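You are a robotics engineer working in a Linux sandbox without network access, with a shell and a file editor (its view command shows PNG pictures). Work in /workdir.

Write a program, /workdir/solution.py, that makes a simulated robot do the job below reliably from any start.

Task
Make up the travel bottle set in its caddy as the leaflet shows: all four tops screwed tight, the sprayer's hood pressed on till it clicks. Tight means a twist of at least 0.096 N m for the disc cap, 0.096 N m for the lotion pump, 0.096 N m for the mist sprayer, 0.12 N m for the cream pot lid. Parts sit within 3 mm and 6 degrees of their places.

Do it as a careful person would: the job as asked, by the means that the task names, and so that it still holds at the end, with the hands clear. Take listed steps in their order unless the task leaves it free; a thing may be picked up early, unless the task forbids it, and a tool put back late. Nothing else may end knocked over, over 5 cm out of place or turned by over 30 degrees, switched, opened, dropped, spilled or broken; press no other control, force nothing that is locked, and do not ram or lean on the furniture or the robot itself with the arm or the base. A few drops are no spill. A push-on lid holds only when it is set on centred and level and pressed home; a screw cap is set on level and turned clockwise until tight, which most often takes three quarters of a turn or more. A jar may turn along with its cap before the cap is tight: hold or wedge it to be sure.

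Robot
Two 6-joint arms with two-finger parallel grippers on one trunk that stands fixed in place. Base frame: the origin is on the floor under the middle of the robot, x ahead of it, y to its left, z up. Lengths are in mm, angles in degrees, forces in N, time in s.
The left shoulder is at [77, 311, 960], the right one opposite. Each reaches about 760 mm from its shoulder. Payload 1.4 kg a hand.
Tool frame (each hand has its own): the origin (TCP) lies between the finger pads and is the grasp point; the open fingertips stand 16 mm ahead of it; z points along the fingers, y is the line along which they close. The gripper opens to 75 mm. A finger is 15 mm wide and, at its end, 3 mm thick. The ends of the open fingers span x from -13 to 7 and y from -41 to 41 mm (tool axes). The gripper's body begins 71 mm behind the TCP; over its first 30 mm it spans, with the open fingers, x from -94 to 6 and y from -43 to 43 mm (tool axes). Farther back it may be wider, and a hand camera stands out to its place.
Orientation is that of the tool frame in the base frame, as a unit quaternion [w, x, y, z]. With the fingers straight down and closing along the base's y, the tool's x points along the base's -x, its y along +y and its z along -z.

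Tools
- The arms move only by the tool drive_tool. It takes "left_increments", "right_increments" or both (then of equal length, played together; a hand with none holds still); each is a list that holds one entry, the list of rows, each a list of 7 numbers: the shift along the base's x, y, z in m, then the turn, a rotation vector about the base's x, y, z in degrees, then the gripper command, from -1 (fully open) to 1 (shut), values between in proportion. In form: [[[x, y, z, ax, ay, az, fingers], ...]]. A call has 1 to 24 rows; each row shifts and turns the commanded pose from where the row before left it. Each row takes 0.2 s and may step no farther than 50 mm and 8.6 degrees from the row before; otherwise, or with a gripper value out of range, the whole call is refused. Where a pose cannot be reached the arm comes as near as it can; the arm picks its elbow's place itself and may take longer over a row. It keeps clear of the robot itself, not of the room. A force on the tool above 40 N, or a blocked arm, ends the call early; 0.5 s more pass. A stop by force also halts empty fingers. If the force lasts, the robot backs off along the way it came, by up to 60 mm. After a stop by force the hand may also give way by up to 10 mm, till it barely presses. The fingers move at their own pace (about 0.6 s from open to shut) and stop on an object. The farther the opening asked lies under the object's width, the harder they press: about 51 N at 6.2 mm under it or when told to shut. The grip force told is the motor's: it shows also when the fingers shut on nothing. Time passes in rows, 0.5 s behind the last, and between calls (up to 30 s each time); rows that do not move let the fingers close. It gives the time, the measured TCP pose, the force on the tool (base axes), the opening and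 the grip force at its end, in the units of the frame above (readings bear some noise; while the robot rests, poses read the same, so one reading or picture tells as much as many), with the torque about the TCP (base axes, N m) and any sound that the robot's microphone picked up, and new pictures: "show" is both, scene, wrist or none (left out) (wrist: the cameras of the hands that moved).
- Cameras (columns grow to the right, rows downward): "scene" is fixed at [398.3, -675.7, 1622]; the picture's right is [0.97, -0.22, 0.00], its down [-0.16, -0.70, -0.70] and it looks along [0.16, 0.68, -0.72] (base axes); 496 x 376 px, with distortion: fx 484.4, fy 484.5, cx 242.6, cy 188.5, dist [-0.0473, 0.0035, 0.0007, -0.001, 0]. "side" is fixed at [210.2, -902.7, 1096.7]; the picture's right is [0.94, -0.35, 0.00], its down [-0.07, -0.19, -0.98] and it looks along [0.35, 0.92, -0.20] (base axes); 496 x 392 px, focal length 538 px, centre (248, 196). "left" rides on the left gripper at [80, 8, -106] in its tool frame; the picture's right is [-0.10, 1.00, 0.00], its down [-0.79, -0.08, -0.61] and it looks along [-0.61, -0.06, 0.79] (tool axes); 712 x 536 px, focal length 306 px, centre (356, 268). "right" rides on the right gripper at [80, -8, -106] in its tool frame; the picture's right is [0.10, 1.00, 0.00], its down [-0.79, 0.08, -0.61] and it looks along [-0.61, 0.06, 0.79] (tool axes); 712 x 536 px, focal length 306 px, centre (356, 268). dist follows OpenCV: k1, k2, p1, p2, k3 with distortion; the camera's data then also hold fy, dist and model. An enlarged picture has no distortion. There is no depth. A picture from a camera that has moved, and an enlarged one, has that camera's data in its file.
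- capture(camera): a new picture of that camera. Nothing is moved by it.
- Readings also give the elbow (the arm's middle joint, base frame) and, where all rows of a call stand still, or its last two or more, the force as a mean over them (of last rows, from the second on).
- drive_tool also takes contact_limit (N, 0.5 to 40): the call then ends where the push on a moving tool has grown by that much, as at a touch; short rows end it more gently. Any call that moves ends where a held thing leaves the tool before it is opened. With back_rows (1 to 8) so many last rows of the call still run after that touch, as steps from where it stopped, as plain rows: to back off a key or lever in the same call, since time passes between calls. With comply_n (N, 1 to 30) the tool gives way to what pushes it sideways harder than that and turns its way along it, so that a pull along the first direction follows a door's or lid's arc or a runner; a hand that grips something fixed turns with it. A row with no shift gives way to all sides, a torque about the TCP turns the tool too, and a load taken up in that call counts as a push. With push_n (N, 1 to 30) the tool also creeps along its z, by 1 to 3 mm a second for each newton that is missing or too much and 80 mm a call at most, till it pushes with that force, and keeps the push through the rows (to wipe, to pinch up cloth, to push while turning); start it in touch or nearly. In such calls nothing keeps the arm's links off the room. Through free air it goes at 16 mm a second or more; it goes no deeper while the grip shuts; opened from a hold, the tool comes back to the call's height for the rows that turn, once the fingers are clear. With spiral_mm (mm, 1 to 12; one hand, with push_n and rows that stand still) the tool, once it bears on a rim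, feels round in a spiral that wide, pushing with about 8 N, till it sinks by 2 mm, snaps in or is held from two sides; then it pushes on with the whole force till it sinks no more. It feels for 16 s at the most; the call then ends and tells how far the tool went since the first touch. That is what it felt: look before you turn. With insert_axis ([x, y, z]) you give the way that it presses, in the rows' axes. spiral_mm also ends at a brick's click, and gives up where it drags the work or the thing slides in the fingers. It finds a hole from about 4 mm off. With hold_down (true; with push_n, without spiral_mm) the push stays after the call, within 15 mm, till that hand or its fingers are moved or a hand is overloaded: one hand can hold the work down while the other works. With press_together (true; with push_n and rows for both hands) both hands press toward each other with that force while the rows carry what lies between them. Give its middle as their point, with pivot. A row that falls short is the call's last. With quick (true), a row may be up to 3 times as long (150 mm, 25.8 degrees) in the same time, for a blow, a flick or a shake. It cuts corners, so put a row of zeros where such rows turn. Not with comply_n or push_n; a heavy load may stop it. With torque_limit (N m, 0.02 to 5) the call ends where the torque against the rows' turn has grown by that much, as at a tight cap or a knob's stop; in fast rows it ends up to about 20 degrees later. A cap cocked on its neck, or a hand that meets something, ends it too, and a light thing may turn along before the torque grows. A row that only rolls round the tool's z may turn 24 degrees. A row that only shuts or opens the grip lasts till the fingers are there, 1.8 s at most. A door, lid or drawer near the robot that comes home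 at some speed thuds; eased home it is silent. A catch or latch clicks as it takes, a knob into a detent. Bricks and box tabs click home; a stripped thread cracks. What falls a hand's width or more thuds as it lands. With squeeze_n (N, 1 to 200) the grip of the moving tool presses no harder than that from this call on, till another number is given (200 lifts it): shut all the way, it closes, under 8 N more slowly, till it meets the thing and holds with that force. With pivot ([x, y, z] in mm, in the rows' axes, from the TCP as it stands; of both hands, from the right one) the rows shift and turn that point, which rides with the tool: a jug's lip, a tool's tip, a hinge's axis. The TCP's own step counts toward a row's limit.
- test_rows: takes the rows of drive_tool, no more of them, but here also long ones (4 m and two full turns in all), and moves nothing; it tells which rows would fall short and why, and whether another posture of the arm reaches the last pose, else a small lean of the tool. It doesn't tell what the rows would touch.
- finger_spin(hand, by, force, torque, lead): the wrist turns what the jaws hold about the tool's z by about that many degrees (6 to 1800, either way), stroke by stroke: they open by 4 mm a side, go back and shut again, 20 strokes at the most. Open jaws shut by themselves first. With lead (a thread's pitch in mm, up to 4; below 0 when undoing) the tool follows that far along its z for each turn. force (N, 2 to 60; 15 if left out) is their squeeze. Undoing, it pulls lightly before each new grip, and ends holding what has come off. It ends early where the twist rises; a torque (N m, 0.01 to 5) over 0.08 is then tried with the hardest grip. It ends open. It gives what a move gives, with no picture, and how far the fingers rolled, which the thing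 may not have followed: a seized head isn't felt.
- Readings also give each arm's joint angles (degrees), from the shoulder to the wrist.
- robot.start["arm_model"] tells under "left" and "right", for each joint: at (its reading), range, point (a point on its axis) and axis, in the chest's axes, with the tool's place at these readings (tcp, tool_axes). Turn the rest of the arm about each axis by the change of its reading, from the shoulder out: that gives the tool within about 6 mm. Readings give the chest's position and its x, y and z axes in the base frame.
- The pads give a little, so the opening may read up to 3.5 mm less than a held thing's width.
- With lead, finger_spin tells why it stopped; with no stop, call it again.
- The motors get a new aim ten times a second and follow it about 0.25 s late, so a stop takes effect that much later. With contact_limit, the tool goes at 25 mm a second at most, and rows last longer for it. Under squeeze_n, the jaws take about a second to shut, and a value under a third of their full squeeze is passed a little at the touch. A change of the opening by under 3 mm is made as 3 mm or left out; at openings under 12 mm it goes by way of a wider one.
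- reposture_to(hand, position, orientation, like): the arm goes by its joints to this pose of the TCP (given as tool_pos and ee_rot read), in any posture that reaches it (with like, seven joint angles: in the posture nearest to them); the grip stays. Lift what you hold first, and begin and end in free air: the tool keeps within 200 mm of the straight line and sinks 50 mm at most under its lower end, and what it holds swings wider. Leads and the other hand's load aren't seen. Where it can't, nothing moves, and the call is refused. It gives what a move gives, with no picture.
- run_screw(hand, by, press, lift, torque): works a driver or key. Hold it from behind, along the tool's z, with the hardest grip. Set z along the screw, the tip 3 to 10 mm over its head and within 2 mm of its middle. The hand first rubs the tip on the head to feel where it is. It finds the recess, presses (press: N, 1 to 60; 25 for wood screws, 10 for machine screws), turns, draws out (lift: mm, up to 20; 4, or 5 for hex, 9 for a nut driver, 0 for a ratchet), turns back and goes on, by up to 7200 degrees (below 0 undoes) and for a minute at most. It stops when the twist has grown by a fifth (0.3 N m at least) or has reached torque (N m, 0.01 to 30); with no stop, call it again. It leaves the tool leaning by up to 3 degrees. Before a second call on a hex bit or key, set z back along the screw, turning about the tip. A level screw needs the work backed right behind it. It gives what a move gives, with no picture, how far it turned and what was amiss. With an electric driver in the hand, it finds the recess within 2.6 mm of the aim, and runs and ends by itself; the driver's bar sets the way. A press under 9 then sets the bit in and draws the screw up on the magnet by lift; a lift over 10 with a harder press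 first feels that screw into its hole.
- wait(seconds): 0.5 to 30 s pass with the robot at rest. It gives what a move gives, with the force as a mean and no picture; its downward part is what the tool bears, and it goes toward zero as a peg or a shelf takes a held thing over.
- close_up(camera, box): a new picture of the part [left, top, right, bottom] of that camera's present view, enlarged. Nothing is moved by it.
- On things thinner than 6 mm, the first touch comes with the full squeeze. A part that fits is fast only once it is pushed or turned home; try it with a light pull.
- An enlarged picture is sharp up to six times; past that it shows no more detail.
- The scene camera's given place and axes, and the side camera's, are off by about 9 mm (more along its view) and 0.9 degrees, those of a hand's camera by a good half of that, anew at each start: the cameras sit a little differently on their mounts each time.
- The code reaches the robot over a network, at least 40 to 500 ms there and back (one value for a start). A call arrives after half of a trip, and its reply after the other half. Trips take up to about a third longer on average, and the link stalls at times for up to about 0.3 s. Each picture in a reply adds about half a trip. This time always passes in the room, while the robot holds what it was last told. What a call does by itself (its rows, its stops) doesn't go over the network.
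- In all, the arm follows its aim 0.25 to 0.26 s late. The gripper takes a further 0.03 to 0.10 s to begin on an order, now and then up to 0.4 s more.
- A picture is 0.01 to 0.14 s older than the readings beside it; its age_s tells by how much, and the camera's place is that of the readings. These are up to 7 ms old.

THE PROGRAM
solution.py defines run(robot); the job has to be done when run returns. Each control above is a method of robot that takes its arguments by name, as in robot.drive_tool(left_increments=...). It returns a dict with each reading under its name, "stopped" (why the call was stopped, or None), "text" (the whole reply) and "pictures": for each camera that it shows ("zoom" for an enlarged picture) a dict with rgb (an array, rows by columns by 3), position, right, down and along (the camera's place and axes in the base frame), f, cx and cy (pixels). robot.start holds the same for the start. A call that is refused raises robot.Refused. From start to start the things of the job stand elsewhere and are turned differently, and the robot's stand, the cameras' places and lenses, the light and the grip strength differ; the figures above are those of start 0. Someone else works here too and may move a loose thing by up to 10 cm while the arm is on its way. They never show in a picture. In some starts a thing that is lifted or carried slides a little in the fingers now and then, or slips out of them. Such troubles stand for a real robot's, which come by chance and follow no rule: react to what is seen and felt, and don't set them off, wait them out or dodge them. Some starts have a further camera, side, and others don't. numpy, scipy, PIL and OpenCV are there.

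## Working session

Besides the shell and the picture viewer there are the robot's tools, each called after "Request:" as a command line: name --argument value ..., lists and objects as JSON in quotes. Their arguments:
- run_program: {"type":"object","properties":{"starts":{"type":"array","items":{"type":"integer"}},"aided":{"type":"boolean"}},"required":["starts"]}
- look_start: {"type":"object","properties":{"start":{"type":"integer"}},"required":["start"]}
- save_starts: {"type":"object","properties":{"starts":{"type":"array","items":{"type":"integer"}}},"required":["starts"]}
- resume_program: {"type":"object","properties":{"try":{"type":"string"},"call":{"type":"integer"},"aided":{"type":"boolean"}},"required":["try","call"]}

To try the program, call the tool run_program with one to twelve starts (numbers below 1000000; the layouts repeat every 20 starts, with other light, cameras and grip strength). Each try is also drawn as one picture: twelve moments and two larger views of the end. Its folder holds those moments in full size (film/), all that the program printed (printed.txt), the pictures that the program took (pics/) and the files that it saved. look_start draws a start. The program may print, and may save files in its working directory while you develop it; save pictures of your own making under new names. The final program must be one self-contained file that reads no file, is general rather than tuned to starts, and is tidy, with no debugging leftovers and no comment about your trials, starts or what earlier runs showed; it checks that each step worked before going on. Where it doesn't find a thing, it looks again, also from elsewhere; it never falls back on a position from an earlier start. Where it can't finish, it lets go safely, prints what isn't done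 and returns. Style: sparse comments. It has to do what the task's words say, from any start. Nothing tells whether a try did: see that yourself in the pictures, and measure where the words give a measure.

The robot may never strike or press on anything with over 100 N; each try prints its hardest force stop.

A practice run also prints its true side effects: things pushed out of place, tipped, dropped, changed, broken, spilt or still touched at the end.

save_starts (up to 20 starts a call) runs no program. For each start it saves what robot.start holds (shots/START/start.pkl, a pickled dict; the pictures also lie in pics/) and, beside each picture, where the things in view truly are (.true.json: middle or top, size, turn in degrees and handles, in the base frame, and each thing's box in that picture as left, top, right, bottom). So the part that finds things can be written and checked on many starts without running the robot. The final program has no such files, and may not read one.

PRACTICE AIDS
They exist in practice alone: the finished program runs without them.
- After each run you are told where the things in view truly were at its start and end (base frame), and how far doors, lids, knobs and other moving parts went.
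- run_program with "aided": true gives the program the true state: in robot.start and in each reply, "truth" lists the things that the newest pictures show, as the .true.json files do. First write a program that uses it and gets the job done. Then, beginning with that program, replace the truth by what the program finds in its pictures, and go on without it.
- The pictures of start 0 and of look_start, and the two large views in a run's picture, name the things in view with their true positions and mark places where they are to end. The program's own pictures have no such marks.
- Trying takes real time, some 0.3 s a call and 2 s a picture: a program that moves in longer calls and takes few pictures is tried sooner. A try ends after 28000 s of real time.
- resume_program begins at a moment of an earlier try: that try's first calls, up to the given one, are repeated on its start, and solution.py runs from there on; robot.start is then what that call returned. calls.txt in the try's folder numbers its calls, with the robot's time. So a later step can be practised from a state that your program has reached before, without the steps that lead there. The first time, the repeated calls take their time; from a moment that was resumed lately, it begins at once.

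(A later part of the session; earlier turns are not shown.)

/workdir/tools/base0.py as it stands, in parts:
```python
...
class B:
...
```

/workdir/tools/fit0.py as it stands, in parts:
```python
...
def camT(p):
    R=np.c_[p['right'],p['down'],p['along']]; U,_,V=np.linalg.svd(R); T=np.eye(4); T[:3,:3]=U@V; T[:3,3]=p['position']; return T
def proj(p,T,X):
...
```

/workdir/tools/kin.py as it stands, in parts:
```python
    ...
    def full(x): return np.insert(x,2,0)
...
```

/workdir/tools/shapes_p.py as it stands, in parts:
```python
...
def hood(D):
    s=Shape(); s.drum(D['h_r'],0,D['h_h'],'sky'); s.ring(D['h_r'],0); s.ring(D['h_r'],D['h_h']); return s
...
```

View /tmp/a.png

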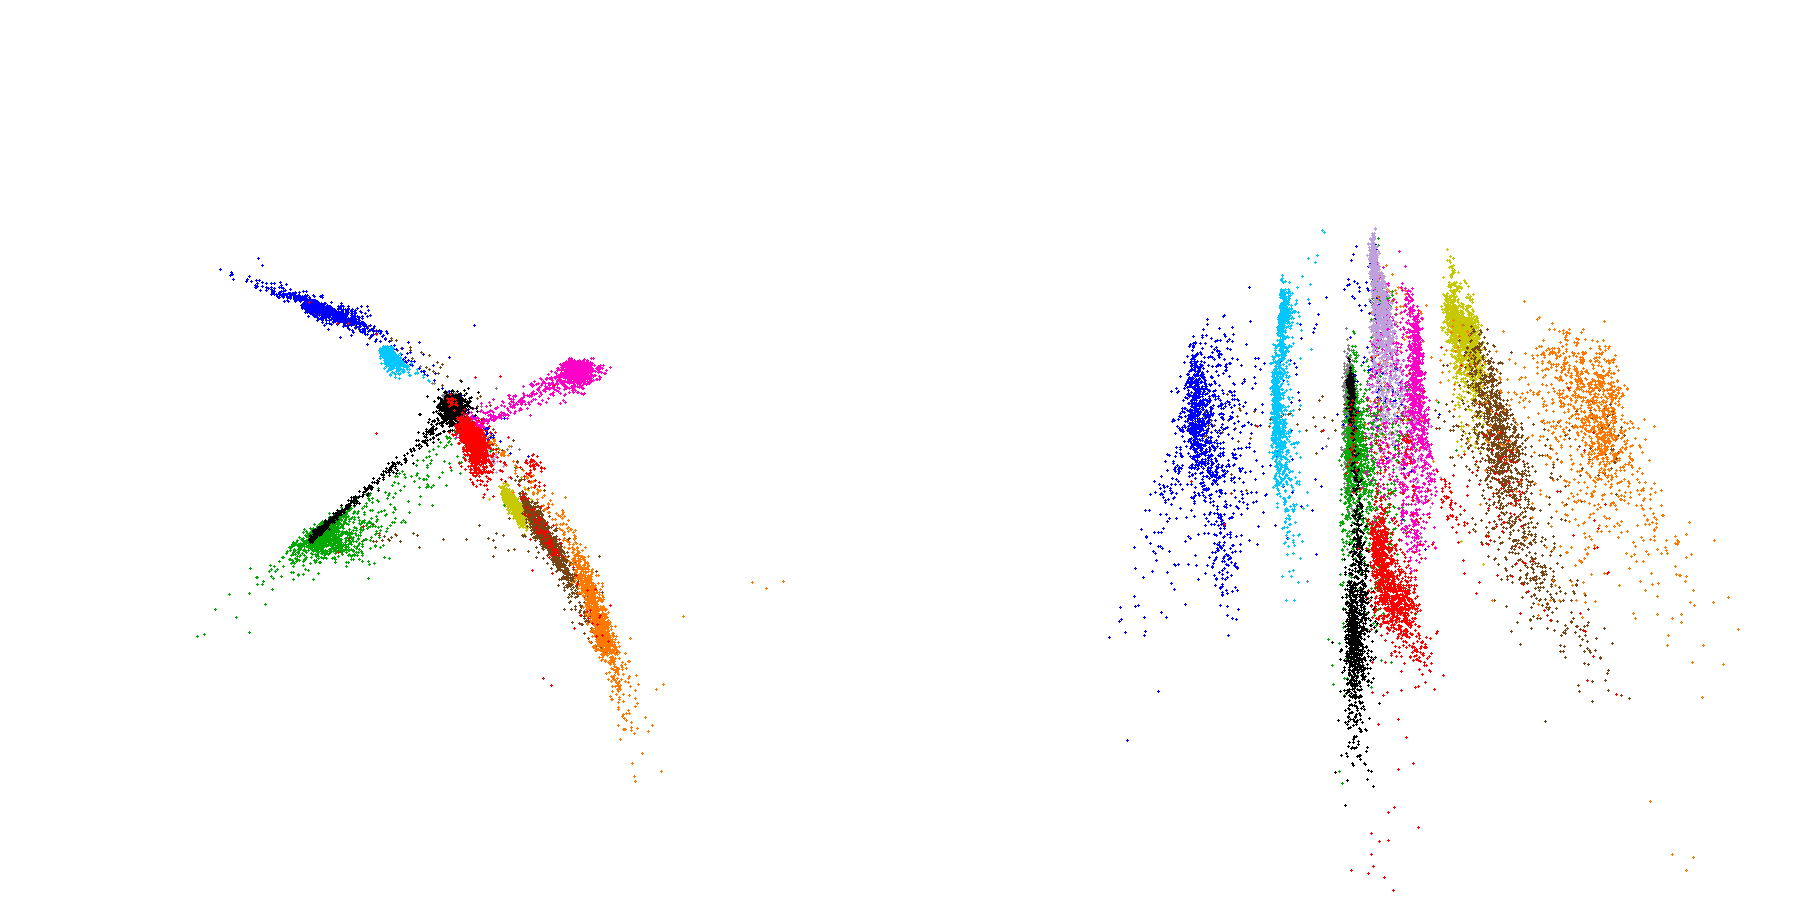

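```bash
cd /workdir/src; cat > a_geo.py <<'E'
"""Makes up the travel bottle set: bottles and pot into the caddy, then the tops and the hood.

The hand cameras are fitted to the edges of the board and of the things on it. That places the
things, shows how a held thing sits in the fingers, and teaches each arm where it truly is.
Lengths are in mm and angles in degrees; poses are 4 x 4 matrices in the base frame.
"""
import cv2
import numpy as np
from scipy.spatial import ConvexHull
from scipy.spatial.transform import Rotation

UP = np.array([0.0, 0.0, 1.0])


class Trouble(Exception):
    """A step that has not worked."""


# ---------------------------------------------------------------- poses

def rot(vector):
    return Rotation.from_rotvec(np.array(vector, float), degrees=True).as_matrix()


def rotvec(R):
    return Rotation.from_matrix(R).as_rotvec(degrees=True)


def pose(place=(0, 0, 0), R=None):
    T = np.eye(4)
    T[:3, 3] = place
    if R is not None:
        T[:3, :3] = R
    return T


def upright(place, yaw=0.0):
    return pose(place, rot(UP * yaw))


def inv(T):
    return pose(-T[:3, :3].T @ T[:3, 3], T[:3, :3].T)


def apply(T, points):
    return np.asarray(points, float) @ T[:3, :3].T + T[:3, 3]


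def nudged(T, d):
    """T shifted by d[:3] and turned about its own origin by d[3:]."""
    return pose(T[:3, 3] + d[:3], rot(d[3:]) @ T[:3, :3])


def gap(A, B):
    """The nudge that takes B to A."""
    return np.r_[A[:3, 3] - B[:3, 3], rotvec(A[:3, :3] @ B[:3, :3].T)]


def shifted(T, shift):
    return pose(T[:3, 3] + shift, T[:3, :3])


def turn_about(point, vector):
    R = rot(vector)
    return pose(point - R @ point, R)


def between(A, B, step=20.0, turn=5.0):
    """Even steps from A to B, without A."""
    d = gap(B, A)
    n = int(np.ceil(max(norm(d[:3]) / step, norm(d[3:]) / turn, 0.5)))
    return [nudged(A, d * (k + 1) / n) for k in range(n)]


def yaw_of(T):
    return np.degrees(np.arctan2(T[1, 0] - T[0, 1], T[0, 0] + T[1, 1]))


def lean_of(T):
    return np.degrees(np.arccos(np.clip(T[2, 2], -1, 1)))


def wrap(angle, period=360.0):
    return (angle + period / 2) % period - period / 2


def unit(v):
    return v / np.maximum(np.linalg.norm(v, axis=-1, keepdims=True), 1e-9)


def norm(v):
    return float(np.linalg.norm(v))


def grid(*axes):
    return np.stack(np.meshgrid(*axes, indexing='ij'), -1).reshape(-1, len(axes)).astype(float)


# ---------------------------------------------------------------- shapes

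class Solid:
    """A convex lump with the name of its colour."""

    def __init__(self, corners, colour):
        self.corners = np.array(corners, float)
        hull = ConvexHull(self.corners)
        self.planes = hull.equations[np.unique(hull.equations.round(3), axis=0, return_index=True)[1]]
        self.faces, self.normals = self.corners[hull.simplices], hull.equations[:, :3]
        self.middle = self.corners.mean(0)
        self.radius = np.linalg.norm(self.corners - self.middle, axis=1).max()
        self.colour = colour

    def distance(self, points):
        return (points @ self.planes[:, :3].T + self.planes[:, 3]).max(-1)

    def skin(self, spacing):
        """Points spread over the surface, and their normals."""
        a, b, c = self.faces.transpose(1, 0, 2)
        areas = np.cumsum(np.linalg.norm(np.cross(b - a, c - a), axis=1) / 2)
        k = np.arange(max(6, int(areas[-1] / spacing ** 2))) + 0.5
        face = np.searchsorted(areas, k / len(k) * areas[-1])
        s, t = np.sqrt(k * 0.7548777 % 1)[:, None], (k * 0.5698403 % 1)[:, None]
        return a[face] * (1 - s) + b[face] * s * (1 - t) + c[face] * s * t, self.normals[face]


class Shape:
    """Solids, and points on the edges that a camera can see of them.

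    An edge point is: place, tangent, radius of its rounding (signed, for the side), the
    direction in which it faces, the least cosine with that direction, and a weight.
    """

    def __init__(self, step=2.5):
        self.step, self.solids, self.edges = step, [], np.zeros((0, 12))

    def points(self, P, T, radius=0.0, facing=(0, 0, 0), cosine=-1.0, weight=1.0):
        rows = np.zeros((len(P), 12))
        rows[:, :3], rows[:, 3:6], rows[:, 6] = P, unit(np.asarray(T, float)), radius
        rows[:, 7:10], rows[:, 10], rows[:, 11] = facing, cosine, weight
        self.edges = np.vstack([self.edges, rows])

    def line(self, a, b, step=None, **options):
        a, b = np.array(a, float), np.array(b, float)
        n = max(2, int(norm(b - a) / (step or self.step)))
        self.points(a + np.outer((np.arange(n) + 0.5) / n, b - a), b - a, **options)

    def loop(self, corners, **options):
        for a, b in zip(corners, np.roll(corners, -1, axis=0)):
            self.line(a, b, **options)

    def ring(self, r, z, **options):
        a = np.linspace(0, 2 * np.pi, max(16, int(4 * np.pi * r / self.step)), endpoint=False)
        self.points(np.c_[r * np.cos(a), r * np.sin(a), z + 0 * a], np.c_[-np.sin(a), np.cos(a), 0 * a], **options)

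    def drum(self, r, z0, z1, colour, outline=True):
        a = np.linspace(0, 2 * np.pi, 16, endpoint=False)
        self.solids.append(Solid([(r * np.cos(t), r * np.sin(t), z) for t in a for z in (z0, z1)], colour))
        for side in (r, -r) if outline else ():
            self.line((0, 0, z0 + 0.5), (0, 0, z1 - 0.5), step=self.step / 2, radius=side)

    def block(self, low, high, colour, rounding=0.0, outline=True):
        low, high = np.array(low, float), np.array(high, float)
        middle, half, axes = (low + high) / 2, (high - low) / 2 - rounding, np.eye(3)
        signs = grid((-1, 1), (-1, 1), (-1, 1))
        self.solids.append(Solid([middle + s * (half + rounding * e) for s in signs for e in axes], colour))
        for k in range(3) if outline else ():
            for i, j in grid((-1, 1), (-1, 1)):
                out = i * axes[k - 1] + j * axes[k - 2]
                a, b = middle + (out - axes[k]) * half, middle + (out + axes[k]) * half
                if rounding:
                    for side in (rounding, -rounding):
                        self.line(a, b, radius=side, facing=unit(out), cosine=0.7)
                else:
                    self.line(a, b)

    def label(self, middle, facing, half_width, half_height, colour):
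        middle, facing = np.array(middle, float), np.array(facing, float)
        side = np.cross(UP, facing) * half_width
        corners = np.array([middle + i * side + j * half_height * UP for i, j in ((-1, -1), (1, -1), (1, 1), (-1, 1))])
        self.loop(corners, facing=facing, cosine=0.25)
        self.solids.append(Solid(np.vstack([corners, corners - 0.1 * facing]), colour))

    def finish(self, spacing):
        """Spreads coloured spots over the outside."""
        skins = [s.skin(spacing) for s in self.solids]
        P, N = (np.vstack([skin[k] for skin in skins]) for k in (0, 1))
        colours = np.concatenate([[list(COLOURS).index(s.colour)] * len(skin[0]) for s, skin in zip(self.solids, skins)])
        outside = np.all([s.distance(P + 0.05 * N) > 0 for s in self.solids], axis=0)
        outside &= np.all([s.distance(P + 0.15 * N) > 0 for s in self.solids], axis=0)
        self.spots, self.normals, self.colours = P[outside], N[outside], colours[outside]
        self.corners = np.vstack([s.corners for s in self.solids])
        self.middle = (self.corners.min(0) + self.corners.max(0)) / 2
        return self


def hidden(eye, points, placed_solids, shrink=0.45):
    """Which of the points lie behind one of the solids, given as (pose, solid)."""
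    out = np.zeros(len(points), bool)
    rays = points - eye
    length2 = (rays ** 2).sum(1)
    for T, solid in placed_solids:
        to_middle = apply(T, solid.middle) - eye
        t = np.clip(rays @ to_middle / length2, 0, 1)
        miss2 = ((rays * t[:, None] - to_middle) ** 2).sum(1)
        near = np.flatnonzero((miss2 < (solid.radius - min(shrink, 0)) ** 2) & ~out)
        if len(near):
            normals = solid.planes[:, :3] @ T[:3, :3].T
            outside = normals @ (eye - T[:3, 3]) + solid.planes[:, 3] + shrink
            rate = rays[near] @ normals.T
            cross = -outside / np.where(np.abs(rate) < 1e-9, 1e-9, rate)
            enter = np.where(rate < 0, cross, 0).max(1)
            out[near] = np.maximum(enter, 0) < np.where(rate >= 0, cross, 1).min(1).clip(None, 1)
    return out
E
cat > b_models.py <<'E'


# ---------------------------------------------------------------- the things; each stands on its origin

# Against the board: log red/green, log blue/green, log brightness; spread of hue and of brightness.
COLOURS = {
    'grey': (0.0, 0.0, -0.05, 0.035, 0.18), 'table': (0.21, -0.35, 0.3, 0.05, 0.25),
    'wood': (0.32, -0.47, -0.3, 0.06, 0.4), 'green': (-0.42, -0.47, -0.2, 0.07, 0.4),
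    'orange': (0.5, -0.76, -0.1, 0.07, 0.4), 'blue': (-0.45, 0.31, -0.15, 0.06, 0.4),
    'pink': (0.42, 0.09, 0.0, 0.06, 0.4), 'sky': (-0.2, 0.14, 0.1, 0.04, 0.35),
    'white': (0.05, -0.1, 0.42, 0.04, 0.3), 'black': (0.0, -0.02, -1.15, 0.06, 0.3),
    'finger': (0.07, -0.13, -0.9, 0.07, 0.3),
}
BOARD = (150.0, 260.0, 8.0)
BLOCK_HEIGHT = 65.4
CADDY_FLOOR = 6.0
POCKETS = {'green': (96.0, 22.9, 33.8), 'orange': (32.0, 22.9, 33.8), 'blue': (-32.0, 22.9, 33.8),
           'pot': (-98.0, 26.9, 25.8)}
TUBE = 60.0


def square(x, y, half, z):
    return [(x + i * half, y + j * half, z) for i, j in ((-1, -1), (1, -1), (1, 1), (-1, 1))]


def board_shape():
    s = Shape(6.0)
    s.block((-BOARD[0], -BOARD[1], -BOARD[2]), (BOARD[0], BOARD[1], 0), 'grey', 3.85)
    return s.finish(25)


def block_shape():
    s = Shape(3.5)
    s.block((-19.9, -67.4, 0), (19.9, 67.4, BLOCK_HEIGHT), 'wood')
    return s.finish(10)


def caddy_shape():
    s = Shape(3.0)
    s.block((-40, -135, 0), (40, 135, CADDY_FLOOR), 'wood', 1.5)
    for name, (y, half, top) in POCKETS.items():
        s.loop(square(0, y, half, top))
        s.loop(square(0, y, half - 3.2, top), weight=0.5)
        for low, high in zip(square(0, y, half, CADDY_FLOOR), square(0, y, half, top)):
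            s.line(low, high)
        outer, inner = square(0, y, half, CADDY_FLOOR), square(0, y, half - 4, CADDY_FLOOR)
        for k in range(4):
            foot = np.array([outer[k - 1], outer[k], inner[k - 1], inner[k]])
            s.solids.append(Solid(np.vstack([foot, foot + (top - CADDY_FLOOR) * UP]), 'wood'))
        if name != 'pot':
            s.label((-half - 0.12, y, 19.2), (-1, 0, 0), 20, 6, name)
    return s.finish(9)


def flask_shape(colour, half, shoulder, neck, lip, bore, top, label):
    s = Shape()
    s.block((-half, -half, 0), (half, half, shoulder), colour, 4.3)
    s.drum(neck, shoulder + 1, top - 2, colour)
    s.drum(lip, shoulder, top, colour, outline=False)
    s.ring(lip, top, weight=0.5)
    s.ring(bore, top)
    for facing in np.array([(1, 0, 0), (-1, 0, 0), (0, 1, 0), (0, -1, 0)]):
        s.label(facing * (half + 0.12) + UP * label[0], facing, *label[1:], 'white')
    return s.finish(6)


def bottle_shape(colour):
    return flask_shape(colour, 17.1, 74.5, 8.9, 8.2, 6.4, 88.8, (51.8, 12.6, 9.2))


def pot_shape():
    return flask_shape('pink', 21.05, 39.9, 17.2, 16.5, 15.0, 50.9, (28.7, 15.1, 7.6))


def cup_shape(colour, r, side, top):
    s = Shape()
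    s.drum(r, 0, side, colour)
    s.drum(r - 1, side, top, colour, outline=False)
    s.ring(r, 0)
    s.ring(r, side)
    return s


def disc_shape():
    s = Shape()
    s.drum(12.8, 0, 15, 'black')
    s.drum(12.3, 15, 23, 'black')
    s.drum(9.5, 23, 24.4, 'green', outline=False)
    s.ring(12.8, 0)
    s.ring(9.5, 24.4)
    return s.finish(3.5)


def pump_shape():
    s = cup_shape('white', 13.05, 15.7, 16.6)
    s.drum(3.9, 16.6, 27.8, 'white')
    s.drum(8.47, 27.8, 35.8, 'orange')
    s.ring(8.47, 27.8)
    s.ring(8.47, 35.8)
    s.block((-20, -3, 30), (-7, 3, 36), 'orange', 1.2)
    return s.finish(3.0)


def sprayer_shape():
    s = cup_shape('white', 13.05, 15.7, 16.6)
    s.drum(9.5, 16.6, 24.3, 'white')
    s.drum(5.87, 24.3, 35.8, 'blue')
    s.ring(5.87, 24.3)
    s.ring(5.87, 35.8)
    return s.finish(3.0)


# ---------------------------------------------------------------- the hand, in the tool's frame

def hand_solids(opening):
    """Fingers and body, as far as the hand's own camera sees them."""
    tip = [(x, y, 15.5) for x in (6.5, -7) for y in (-0.3, 2.2)]
    knee = [(x, y, -11) for x in (6.5, -31) for y in (0, 6.5)]
    root = [(x, y, z) for x, z in ((6.5, -54), (6.5, -63), (-72, -54), (-90, -63)) for y in (2.5, 25)]
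    fingers = [Solid((np.array(part) + (0, opening / 2, 0)) * (1, side, 1), 'finger')
               for side in (1, -1) for part in (tip + knee, knee + root)]
    return fingers + [Solid(grid((-94, 7), (-47, 47), (-60, -100)), 'finger')]


def hand_points(opening, camera):
    """Points all over the hand, for keeping it clear of things."""
    fingers, body = hand_solids(opening)[:4], hand_solids(opening)[4]
    wrist = Solid(grid((-85, -5), (-40, 40), (-100, -200)), 'finger')
    eye = Solid(camera + grid((-12, 16), (-13, 13), (-16, 12)), 'finger')
    stalk = Solid(np.vstack([camera + grid((-8, 8), (-10, 10), (-25, -8)), grid((-5,), (-10, 10), (-150, -115))]), 'finger')
    spacings = zip(fingers + [body, wrist, eye, stalk], (4, 8, 4, 8, 12, 25, 8, 15))
    return np.vstack([part for solid, spacing in spacings for part in (solid.skin(spacing)[0], solid.corners)])


def finger_shape(opening):
    s = Shape(2.0)
    s.solids = hand_solids(opening)
    lines = [((6, 1.97, 14), (6, 6.05, -9), 2), ((6.4, 7.27, -14), (6.4, 20.23, -45), 2),
             ((6, 0.3, 15.3), (6, 1.5, 15.3), 0.15), ((-9.77, -0.58, 13), (-48.2, 1.6, -30), 4)]
    for side in (1, -1):
        for a, b, step in lines if opening > 30 else lines[:3]:
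            s.line(*(np.array([a, b]) + (0, opening / 2, 0)) * (1, side, 1), step=step)
    return s
E
cat > c_vision.py <<'E'


# ---------------------------------------------------------------- pictures

class Picture:
    """A pinhole picture. Its camera's pose is kept apart, since that is what gets fitted."""

    def __init__(self, data, zoom=1.0):
        self.rgb, self.f, self.centre, self.zoom = data['rgb'], data['f'], np.array([data['cx'], data['cy']]), zoom
        if data.get('dist') is not None and np.any(data['dist']):
            K = np.array([[data['f'], 0, data['cx']], [0, data.get('fy', data['f']), data['cy']], [0, 0, 1]])
            square_pixels = K.copy()
            square_pixels[1, 1] = self.f
            self.rgb = cv2.undistort(self.rgb, K, np.array(data['dist'], float), None, square_pixels)
        U, _, V = np.linalg.svd(np.c_[data['right'], data['down'], data['along']])
        self.given = pose(data['position'], U @ V)
        self.size = np.array(self.rgb.shape[1::-1])
        self.smooth = cv2.GaussianBlur(self.rgb.astype('f4'), (0, 0), 0.7)
        logs = np.log(cv2.GaussianBlur(self.smooth, (0, 0), 0.8) + 4)
        self.tones = np.dstack([logs[..., 0] - logs[..., 1], logs[..., 2] - logs[..., 1], logs.mean(2)])
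        self.white = np.array([-0.04, 0.0, 4.5])
        self.likeness = None

    def project(self, camera, points):
        local = (points - camera[:3, 3]) @ camera[:3, :3]
        depth = np.maximum(local[..., 2:], 1.0)
        return self.centre + self.f * local[..., :2] / depth, local[..., 2]

    def inside(self, pixels, margin=0):
        return ((pixels > margin) & (pixels < self.size - 1 - margin)).all(-1)

    def index(self, pixels):
        whole = np.clip(pixels, 0, self.size - 1).astype(int)
        return whole[..., 1], whole[..., 0]

    def colours(self):
        """The log likelihood of each colour at each pixel."""
        if self.likeness is None:
            red, blue, bright = cv2.split(self.tones - self.white.astype('f4'))
            layers = []
            for r, b, level, hue_spread, spread in COLOURS.values():
                strength = np.clip((red * r + blue * b) / (r * r + b * b + 1e-6), 0.8, 1.35)
                d2 = ((red - strength * r) ** 2 + (blue - strength * b) ** 2) / hue_spread ** 2
                d2 += ((bright - level) / spread) ** 2
                layers.append(-2.5 * np.log1p(d2 / 4) - 0.5 * np.log(hue_spread * spread / 0.01))
            self.likeness = np.array(layers, 'f4')
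        return self.likeness

    def edge_strength(self):
        """The picture's structure tensor, with strong and faint edges brought near each other."""
        gx, gy = (cv2.Sobel(self.smooth, -1, *order, scale=0.125) for order in ((1, 0), (0, 1)))
        tensor = np.dstack([(gx * gx).sum(2), (gx * gy).sum(2), (gy * gy).sum(2)])
        return cv2.GaussianBlur(tensor / (tensor[..., :1] + tensor[..., 2:] + 60), (0, 0), 1.0)

    def nearest_edges(self, camera, points, tangents, reach):
        """For each point: the likeliest edge across it, the direction across, and how far to trust it."""
        pixels = self.project(camera, points)[0]
        along = unit(self.project(camera, points + 0.1 * tangents)[0] - pixels)
        across = np.c_[-along[:, 1], along[:, 0]]
        s = np.arange(-reach - 1.5, reach + 1.51, 0.5)
        profile = 0
        for shift in (-1.5, 0, 1.5):
            q = (pixels[:, None] + s[None, :, None] * across[:, None] + shift * along[:, None] - 0.5).astype('f4')
            profile = profile + cv2.remap(self.smooth, q[..., 0], q[..., 1], cv2.INTER_LINEAR,
                                          borderMode=cv2.BORDER_REPLICATE) / 3
        slope, s = np.linalg.norm(profile[:, 2:] - profile[:, :-2], axis=2), s[1:-1]
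        middle = slope[:, 1:-1]
        peaks = (middle > slope[:, :-2]) & (middle >= slope[:, 2:]) & (middle > 3)
        merit = np.where(peaks, middle / (middle + 15) * np.exp(-(s[1:-1] / reach) ** 2), 0)
        rows, best = np.arange(len(points)), merit.argmax(1) + 1
        a, b, c = (slope[rows, best + k] for k in (-1, 0, 1))
        found = merit.max(1) > 0
        offset = np.where(found, s[best] + 0.25 * (a - c) / np.minimum(a - 2 * b + c, -1e-6), 0)
        return pixels + offset[:, None] * across, across, np.where(found, b / (b + 10), 0)


def outline(eye, shape, T):
    """The shape's edge points as seen from the eye: places, tangents and weights."""
    E, R = shape.edges, T[:3, :3]
    P, tangents, facing, radius = apply(T, E[:, :3]), E[:, 3:6] @ R.T, E[:, 7:10] @ R.T, E[:, 6]
    view = eye - P
    square_on = view - (view * tangents).sum(1)[:, None] * tangents
    k = np.minimum(np.abs(radius) / np.maximum(np.linalg.norm(square_on, axis=1), 1e-6), 1)[:, None]
    out = np.sign(radius)[:, None] * unit(np.cross(tangents, square_on)) * np.sqrt(1 - k ** 2) + unit(square_on) * k
    seen = np.where(radius != 0, (out * facing).sum(1), (unit(view) * facing).sum(1)) >= E[:, 10]
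    return (P + np.abs(radius)[:, None] * out)[seen], tangents[seen], E[seen, 11]


def seek(score, spread, rounds=9, tries=400):
    """The nudge with the best score, by a shrinking cloud of random ones."""
    rng, spread = np.random.default_rng(0), np.array(spread, float)
    mean, root, best = np.zeros(len(spread)), np.diag(spread), np.zeros(len(spread))
    for _ in range(rounds):
        cloud = np.vstack([best, mean, mean + rng.standard_normal((tries, len(root))) @ root])
        scores = score(cloud)
        elite = cloud[np.argsort(-scores)[:tries // 12]]
        best, mean = elite[0], elite.mean(0)
        root = np.vstack([(elite - mean) * 1.15 / np.sqrt(len(elite)), np.diag(spread) * 0.01])
    return best, scores.max()


def scatter(points, origin, nudges):
    """The points under each of the nudges about the origin."""
    return (points - origin) @ rot(nudges[:, 3:]).transpose(0, 2, 1) + (origin + nudges[:, :3])[:, None]


# ---------------------------------------------------------------- the scene

FIXED = (0.01,) * 6
STANDING = (2, 2, 0.02, 0.02, 0.02, 3)
SEATED = (0.6, 0.6, 0.3, 1, 1, 2)
HELD = (1.5, 1.5, 1.5, 2, 2, 2)


class Thing:
    """A rigid thing. It rides on its parent, a thing or an arm, give or take its slack."""

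    def __init__(self, name, shape, period=0):
        self.name, self.shape, self.period = name, shape, period
        self.local, self.parent, self.slack = None, None, STANDING
        self.match, self.support, self.doubt = 0.0, 0, None

    @property
    def T(self):
        return self.parent.T @ self.local if self.parent else self.local

    @property
    def place(self):
        return self.T[:3, 3]

    def put(self, T, parent=None, slack=STANDING):
        self.local, self.parent, self.slack = inv(parent.T) @ T if parent else T, parent, slack

    def move(self, T):
        self.put(T, self.parent, self.slack)

    def line(self):
        """This thing and all that it rides on."""
        if isinstance(self.parent, Thing):
            return [self] + self.parent.line()
        return [self, self.parent] if self.parent else [self]

    def solids(self):
        T = self.T
        return [(T, solid) for solid in self.shape.solids]


class View:
    """Pictures from one place, by an eye (an arm or a fixed camera), of the things known so far."""

    def __init__(self, eye, pictures, things):
        self.eye, self.pictures, self.picture, self.all = eye, pictures, pictures[0], things
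        self.tensor = None

    @property
    def things(self):
        return [t for t in self.all if t.local is not None]

    def edges(self, things):
        """The edge points of the things that nothing hides, and whose they are."""
        eye = self.eye.camera[:3, 3]
        parts = [outline(eye, t.shape, t.T) for t in things]
        P, tangents, weights = (np.concatenate([part[k] for part in parts]) for k in range(3))
        owner = np.repeat(np.arange(len(things)), [len(part[0]) for part in parts])
        pixels, depth = self.picture.project(self.eye.camera, P)
        keep = np.flatnonzero(self.picture.inside(pixels, 4) & (depth > 30))
        keep = keep[~hidden(eye, P[keep], self.eye.solids(), -1.2)]
        keep = keep[~hidden(eye, P[keep], [s for t in self.things for s in t.solids()])]
        return P[keep], tangents[keep], weights[keep], owner[keep]

    def paint(self, without=()):
        """The colour (-1: unknown) and the depth that each pixel should have."""
        camera, picture = self.eye.camera, self.picture
        colour = np.full(picture.size[::-1], -1, 'i4')
        depth = np.full(picture.size[::-1], 1e4, 'f4')
        board = self.all[0]
        table = Solid(grid((-BOARD[0] - 35, BOARD[0] + 35), (-BOARD[1] - 35, BOARD[1] + 35), (-9, -8)), 'table')
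        solids = [s for t in self.things[1:] if not any(w in t.line() for w in without) for s in t.solids()]
        solids += self.eye.solids()
        ranges = [1e4 if s.radius > 100 else norm(apply(T, s.middle) - camera[:3, 3]) for T, s in solids]
        order = [(1e4, (board.T, table)), (1e4, board.solids()[0])] + sorted(zip(ranges, solids), key=lambda r: -r[0])
        for far, (T, solid) in order:
            P = apply(T, solid.corners)
            if (picture.project(camera, P)[1] < 20).any():
                P = np.vstack([(P[:, None] * t + P[None] * (1 - t)).reshape(-1, 3) for t in np.linspace(0, 0.5, 10)])
            pixels, z = picture.project(camera, P)
            if (z >= 20).sum() > 3:
                hull = cv2.convexHull(pixels[z >= 20].astype('i4'))
                cv2.fillConvexPoly(colour, hull, list(COLOURS).index(solid.colour))
                cv2.fillConvexPoly(depth, hull, 0.0 if solid.colour == 'finger' and far < 1e4 and not self.eye.held else far)
        return colour, depth

    def balance(self):
        """Takes the board's grey as the white point, where enough of it shows."""
        tones = self.picture.tones[self.paint()[0] == 0]
        tones = tones[np.abs(tones[:, :2] - self.eye.white[:2]).sum(1) < 0.3]
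        if len(tones) > 1500:
            self.eye.white = np.median(tones, 0)
        self.picture.white, self.picture.likeness = self.eye.white, None

    def evidence(self, thing):
        """A function that rates poses (places, turns) of the thing by how well they explain the colours.

        It gives the sum over the spots in view, and the sum that a perfect match would give.
        """
        camera, picture, shape = self.eye.camera, self.picture, thing.shape
        colour, depth = self.paint([thing])
        likeness = picture.colours()
        ground = np.take_along_axis(likeness, np.maximum(colour, 0)[None], 0)[0]
        ground = np.where(colour < 0, np.maximum(likeness.max(0) - 1.5, -4), np.maximum(ground, -4.5))
        ground = np.maximum(ground, likeness[list(COLOURS).index('grey')] - 1)
        gain = np.clip((likeness - ground) / 2.5, -1, 1)

        def rate(places, turns):
            sums = []
            for k in range(0, len(places), 1500):
                R = turns[k:k + 1500].transpose(0, 2, 1)
                P = shape.spots @ R + places[k:k + 1500, None]
                pixels, z = picture.project(camera, P)
                rays = camera[:3, 3] - P
                far = np.linalg.norm(rays, axis=2)
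                v, u = picture.index(pixels)
                area = np.maximum((shape.normals @ R * rays).sum(2) / far, 0)
                area *= picture.inside(pixels) & (z > 30) & (far < depth[v, u] + 10)
                sums.append(np.c_[(area * gain[shape.colours, v, u]).sum(1), area.sum(1)])
            return np.vstack(sums).T / (len(shape.spots) / 4)
        return rate

    def edge_merit(self, points, tangents, origin):
        """A function that rates nudges of the points by the edges under them."""
        camera, picture = self.eye.camera, self.picture
        if self.tensor is None:
            self.tensor = picture.edge_strength()
        along = unit(picture.project(camera, points + tangents)[0] - picture.project(camera, points)[0])
        a, b = -along[:, 1], along[:, 0]
        pattern = np.c_[a * a - b * b / 2, 3 * a * b, b * b - a * a / 2]

        def rate(nudges):
            v, u = picture.index(picture.project(camera, scatter(points, origin, nudges))[0])
            return (self.tensor[v, u] * pattern).sum(2).mean(1)
        return rate

    def snap(self, thing, spread):
        """Moves the thing, within the spread, to where colours and edges suit it best."""
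        T, spread = thing.T, np.array(spread, float)
        middle = apply(T, thing.shape.middle) if spread[3] > 1 else T[:3, 3]
        P, tangents, _, _ = self.edges([t for t in self.things if thing in t.line()])
        if len(P) < 12:
            return
        every = 1 + len(P) // 300
        colours, edges = self.evidence(thing), self.edge_merit(P[::every], tangents[::every], middle)

        def score(nudges):
            gain = colours(scatter(T[None, :3, 3], middle, nudges)[:, 0], rot(nudges[:, 3:]) @ T[:3, :3])[0]
            return gain + edges(nudges) - 0.01 * ((nudges / spread) ** 2).sum(1)
        d = seek(score, spread)[0]
        thing.move(shifted(turn_about(middle, d[3:]) @ T, d[:3]))

    def fit(self, reaches=(5, 3.5, 2.5, 2, 1.5)):
        """Fits the eye and all things to the edges at once; gives the eye's nudge and its covariance."""
        things, eye = self.things, self.eye
        nodes = [eye] + things
        rides = np.array([[node in t.line() for node in nodes] for t in things], float)
        rides[:, 0] -= 1
        prior = np.diag(np.concatenate([np.ones(6)] + [1 / np.square(t.slack) for t in things]))
        prior[:6, :6] = np.linalg.inv(eye.covariance())
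        total, start = np.zeros(len(prior)), eye.T
        for reach in reaches:
            P, tangents, weights, owner = self.edges(things)
            camera, origins, rows = eye.camera, np.array([node.T[:3, 3] for node in nodes]), []
            for picture in self.pictures:
                pixels, depth = picture.project(camera, P)
                k = np.flatnonzero(picture.inside(pixels, 5))
                if not len(k):
                    continue
                width = reach * picture.zoom ** 0.75
                target, across, trust = picture.nearest_edges(camera, P[k], tangents[k], width)
                depthwise = -(across * (pixels[k] - picture.centre)).sum(1) / picture.f
                slope = (np.c_[across, depthwise] * (picture.f / depth[k])[:, None]) @ camera[:3, :3].T
                lever = np.radians(np.cross(P[k, None] - origins, slope[:, None]))
                J = np.concatenate([slope[:, None] + 0 * lever, lever], 2) * rides[owner[k]][:, :, None]
                noise = 0.6 + (0.25 * picture.f / depth[k]) ** 2
                rows.append((J.reshape(len(k), -1), ((pixels[k] - target) * across).sum(1),
                             trust * weights[k] / noise, np.full(len(k), width), owner[k]))
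            if not rows:
                return np.zeros(6), eye.covariance()
            J, miss, trust, width, whose = (np.concatenate([row[i] for row in rows]) for i in range(5))
            step = np.zeros(len(prior))
            for _ in range(4):
                w = trust / (1 + ((miss + J @ step) * 3.5 / width) ** 2) * (1.5 / reach) ** 2
                H = prior + J.T @ (J * w[:, None])
                step = -np.linalg.solve(H, J.T @ (w * miss) + prior @ total)
            total += step
            locals_ = [nudged(t.T, step[6 * k + 6:6 * k + 12]) for k, t in enumerate(things)]
            locals_ = [inv(t.parent.T) @ T if t.parent else T for t, T in zip(things, locals_)]
            for thing, local in zip(things, locals_):
                thing.local = local
            eye.T = nudged(eye.T, step[:6])
        close = (np.abs(miss + J @ step) < 0.65 * width) & (trust > 0)
        covariance = np.linalg.inv(H)
        for k, thing in enumerate(things):
            thing.support = int((whose == k).sum())
            thing.match = close[whose == k].mean() if thing.support else 0.0
            thing.doubt = np.sqrt(np.diag(covariance)[6 * k + 6:6 * k + 12])
        return gap(eye.T, start), covariance[:6, :6]
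E
```

```text
(no output)
```

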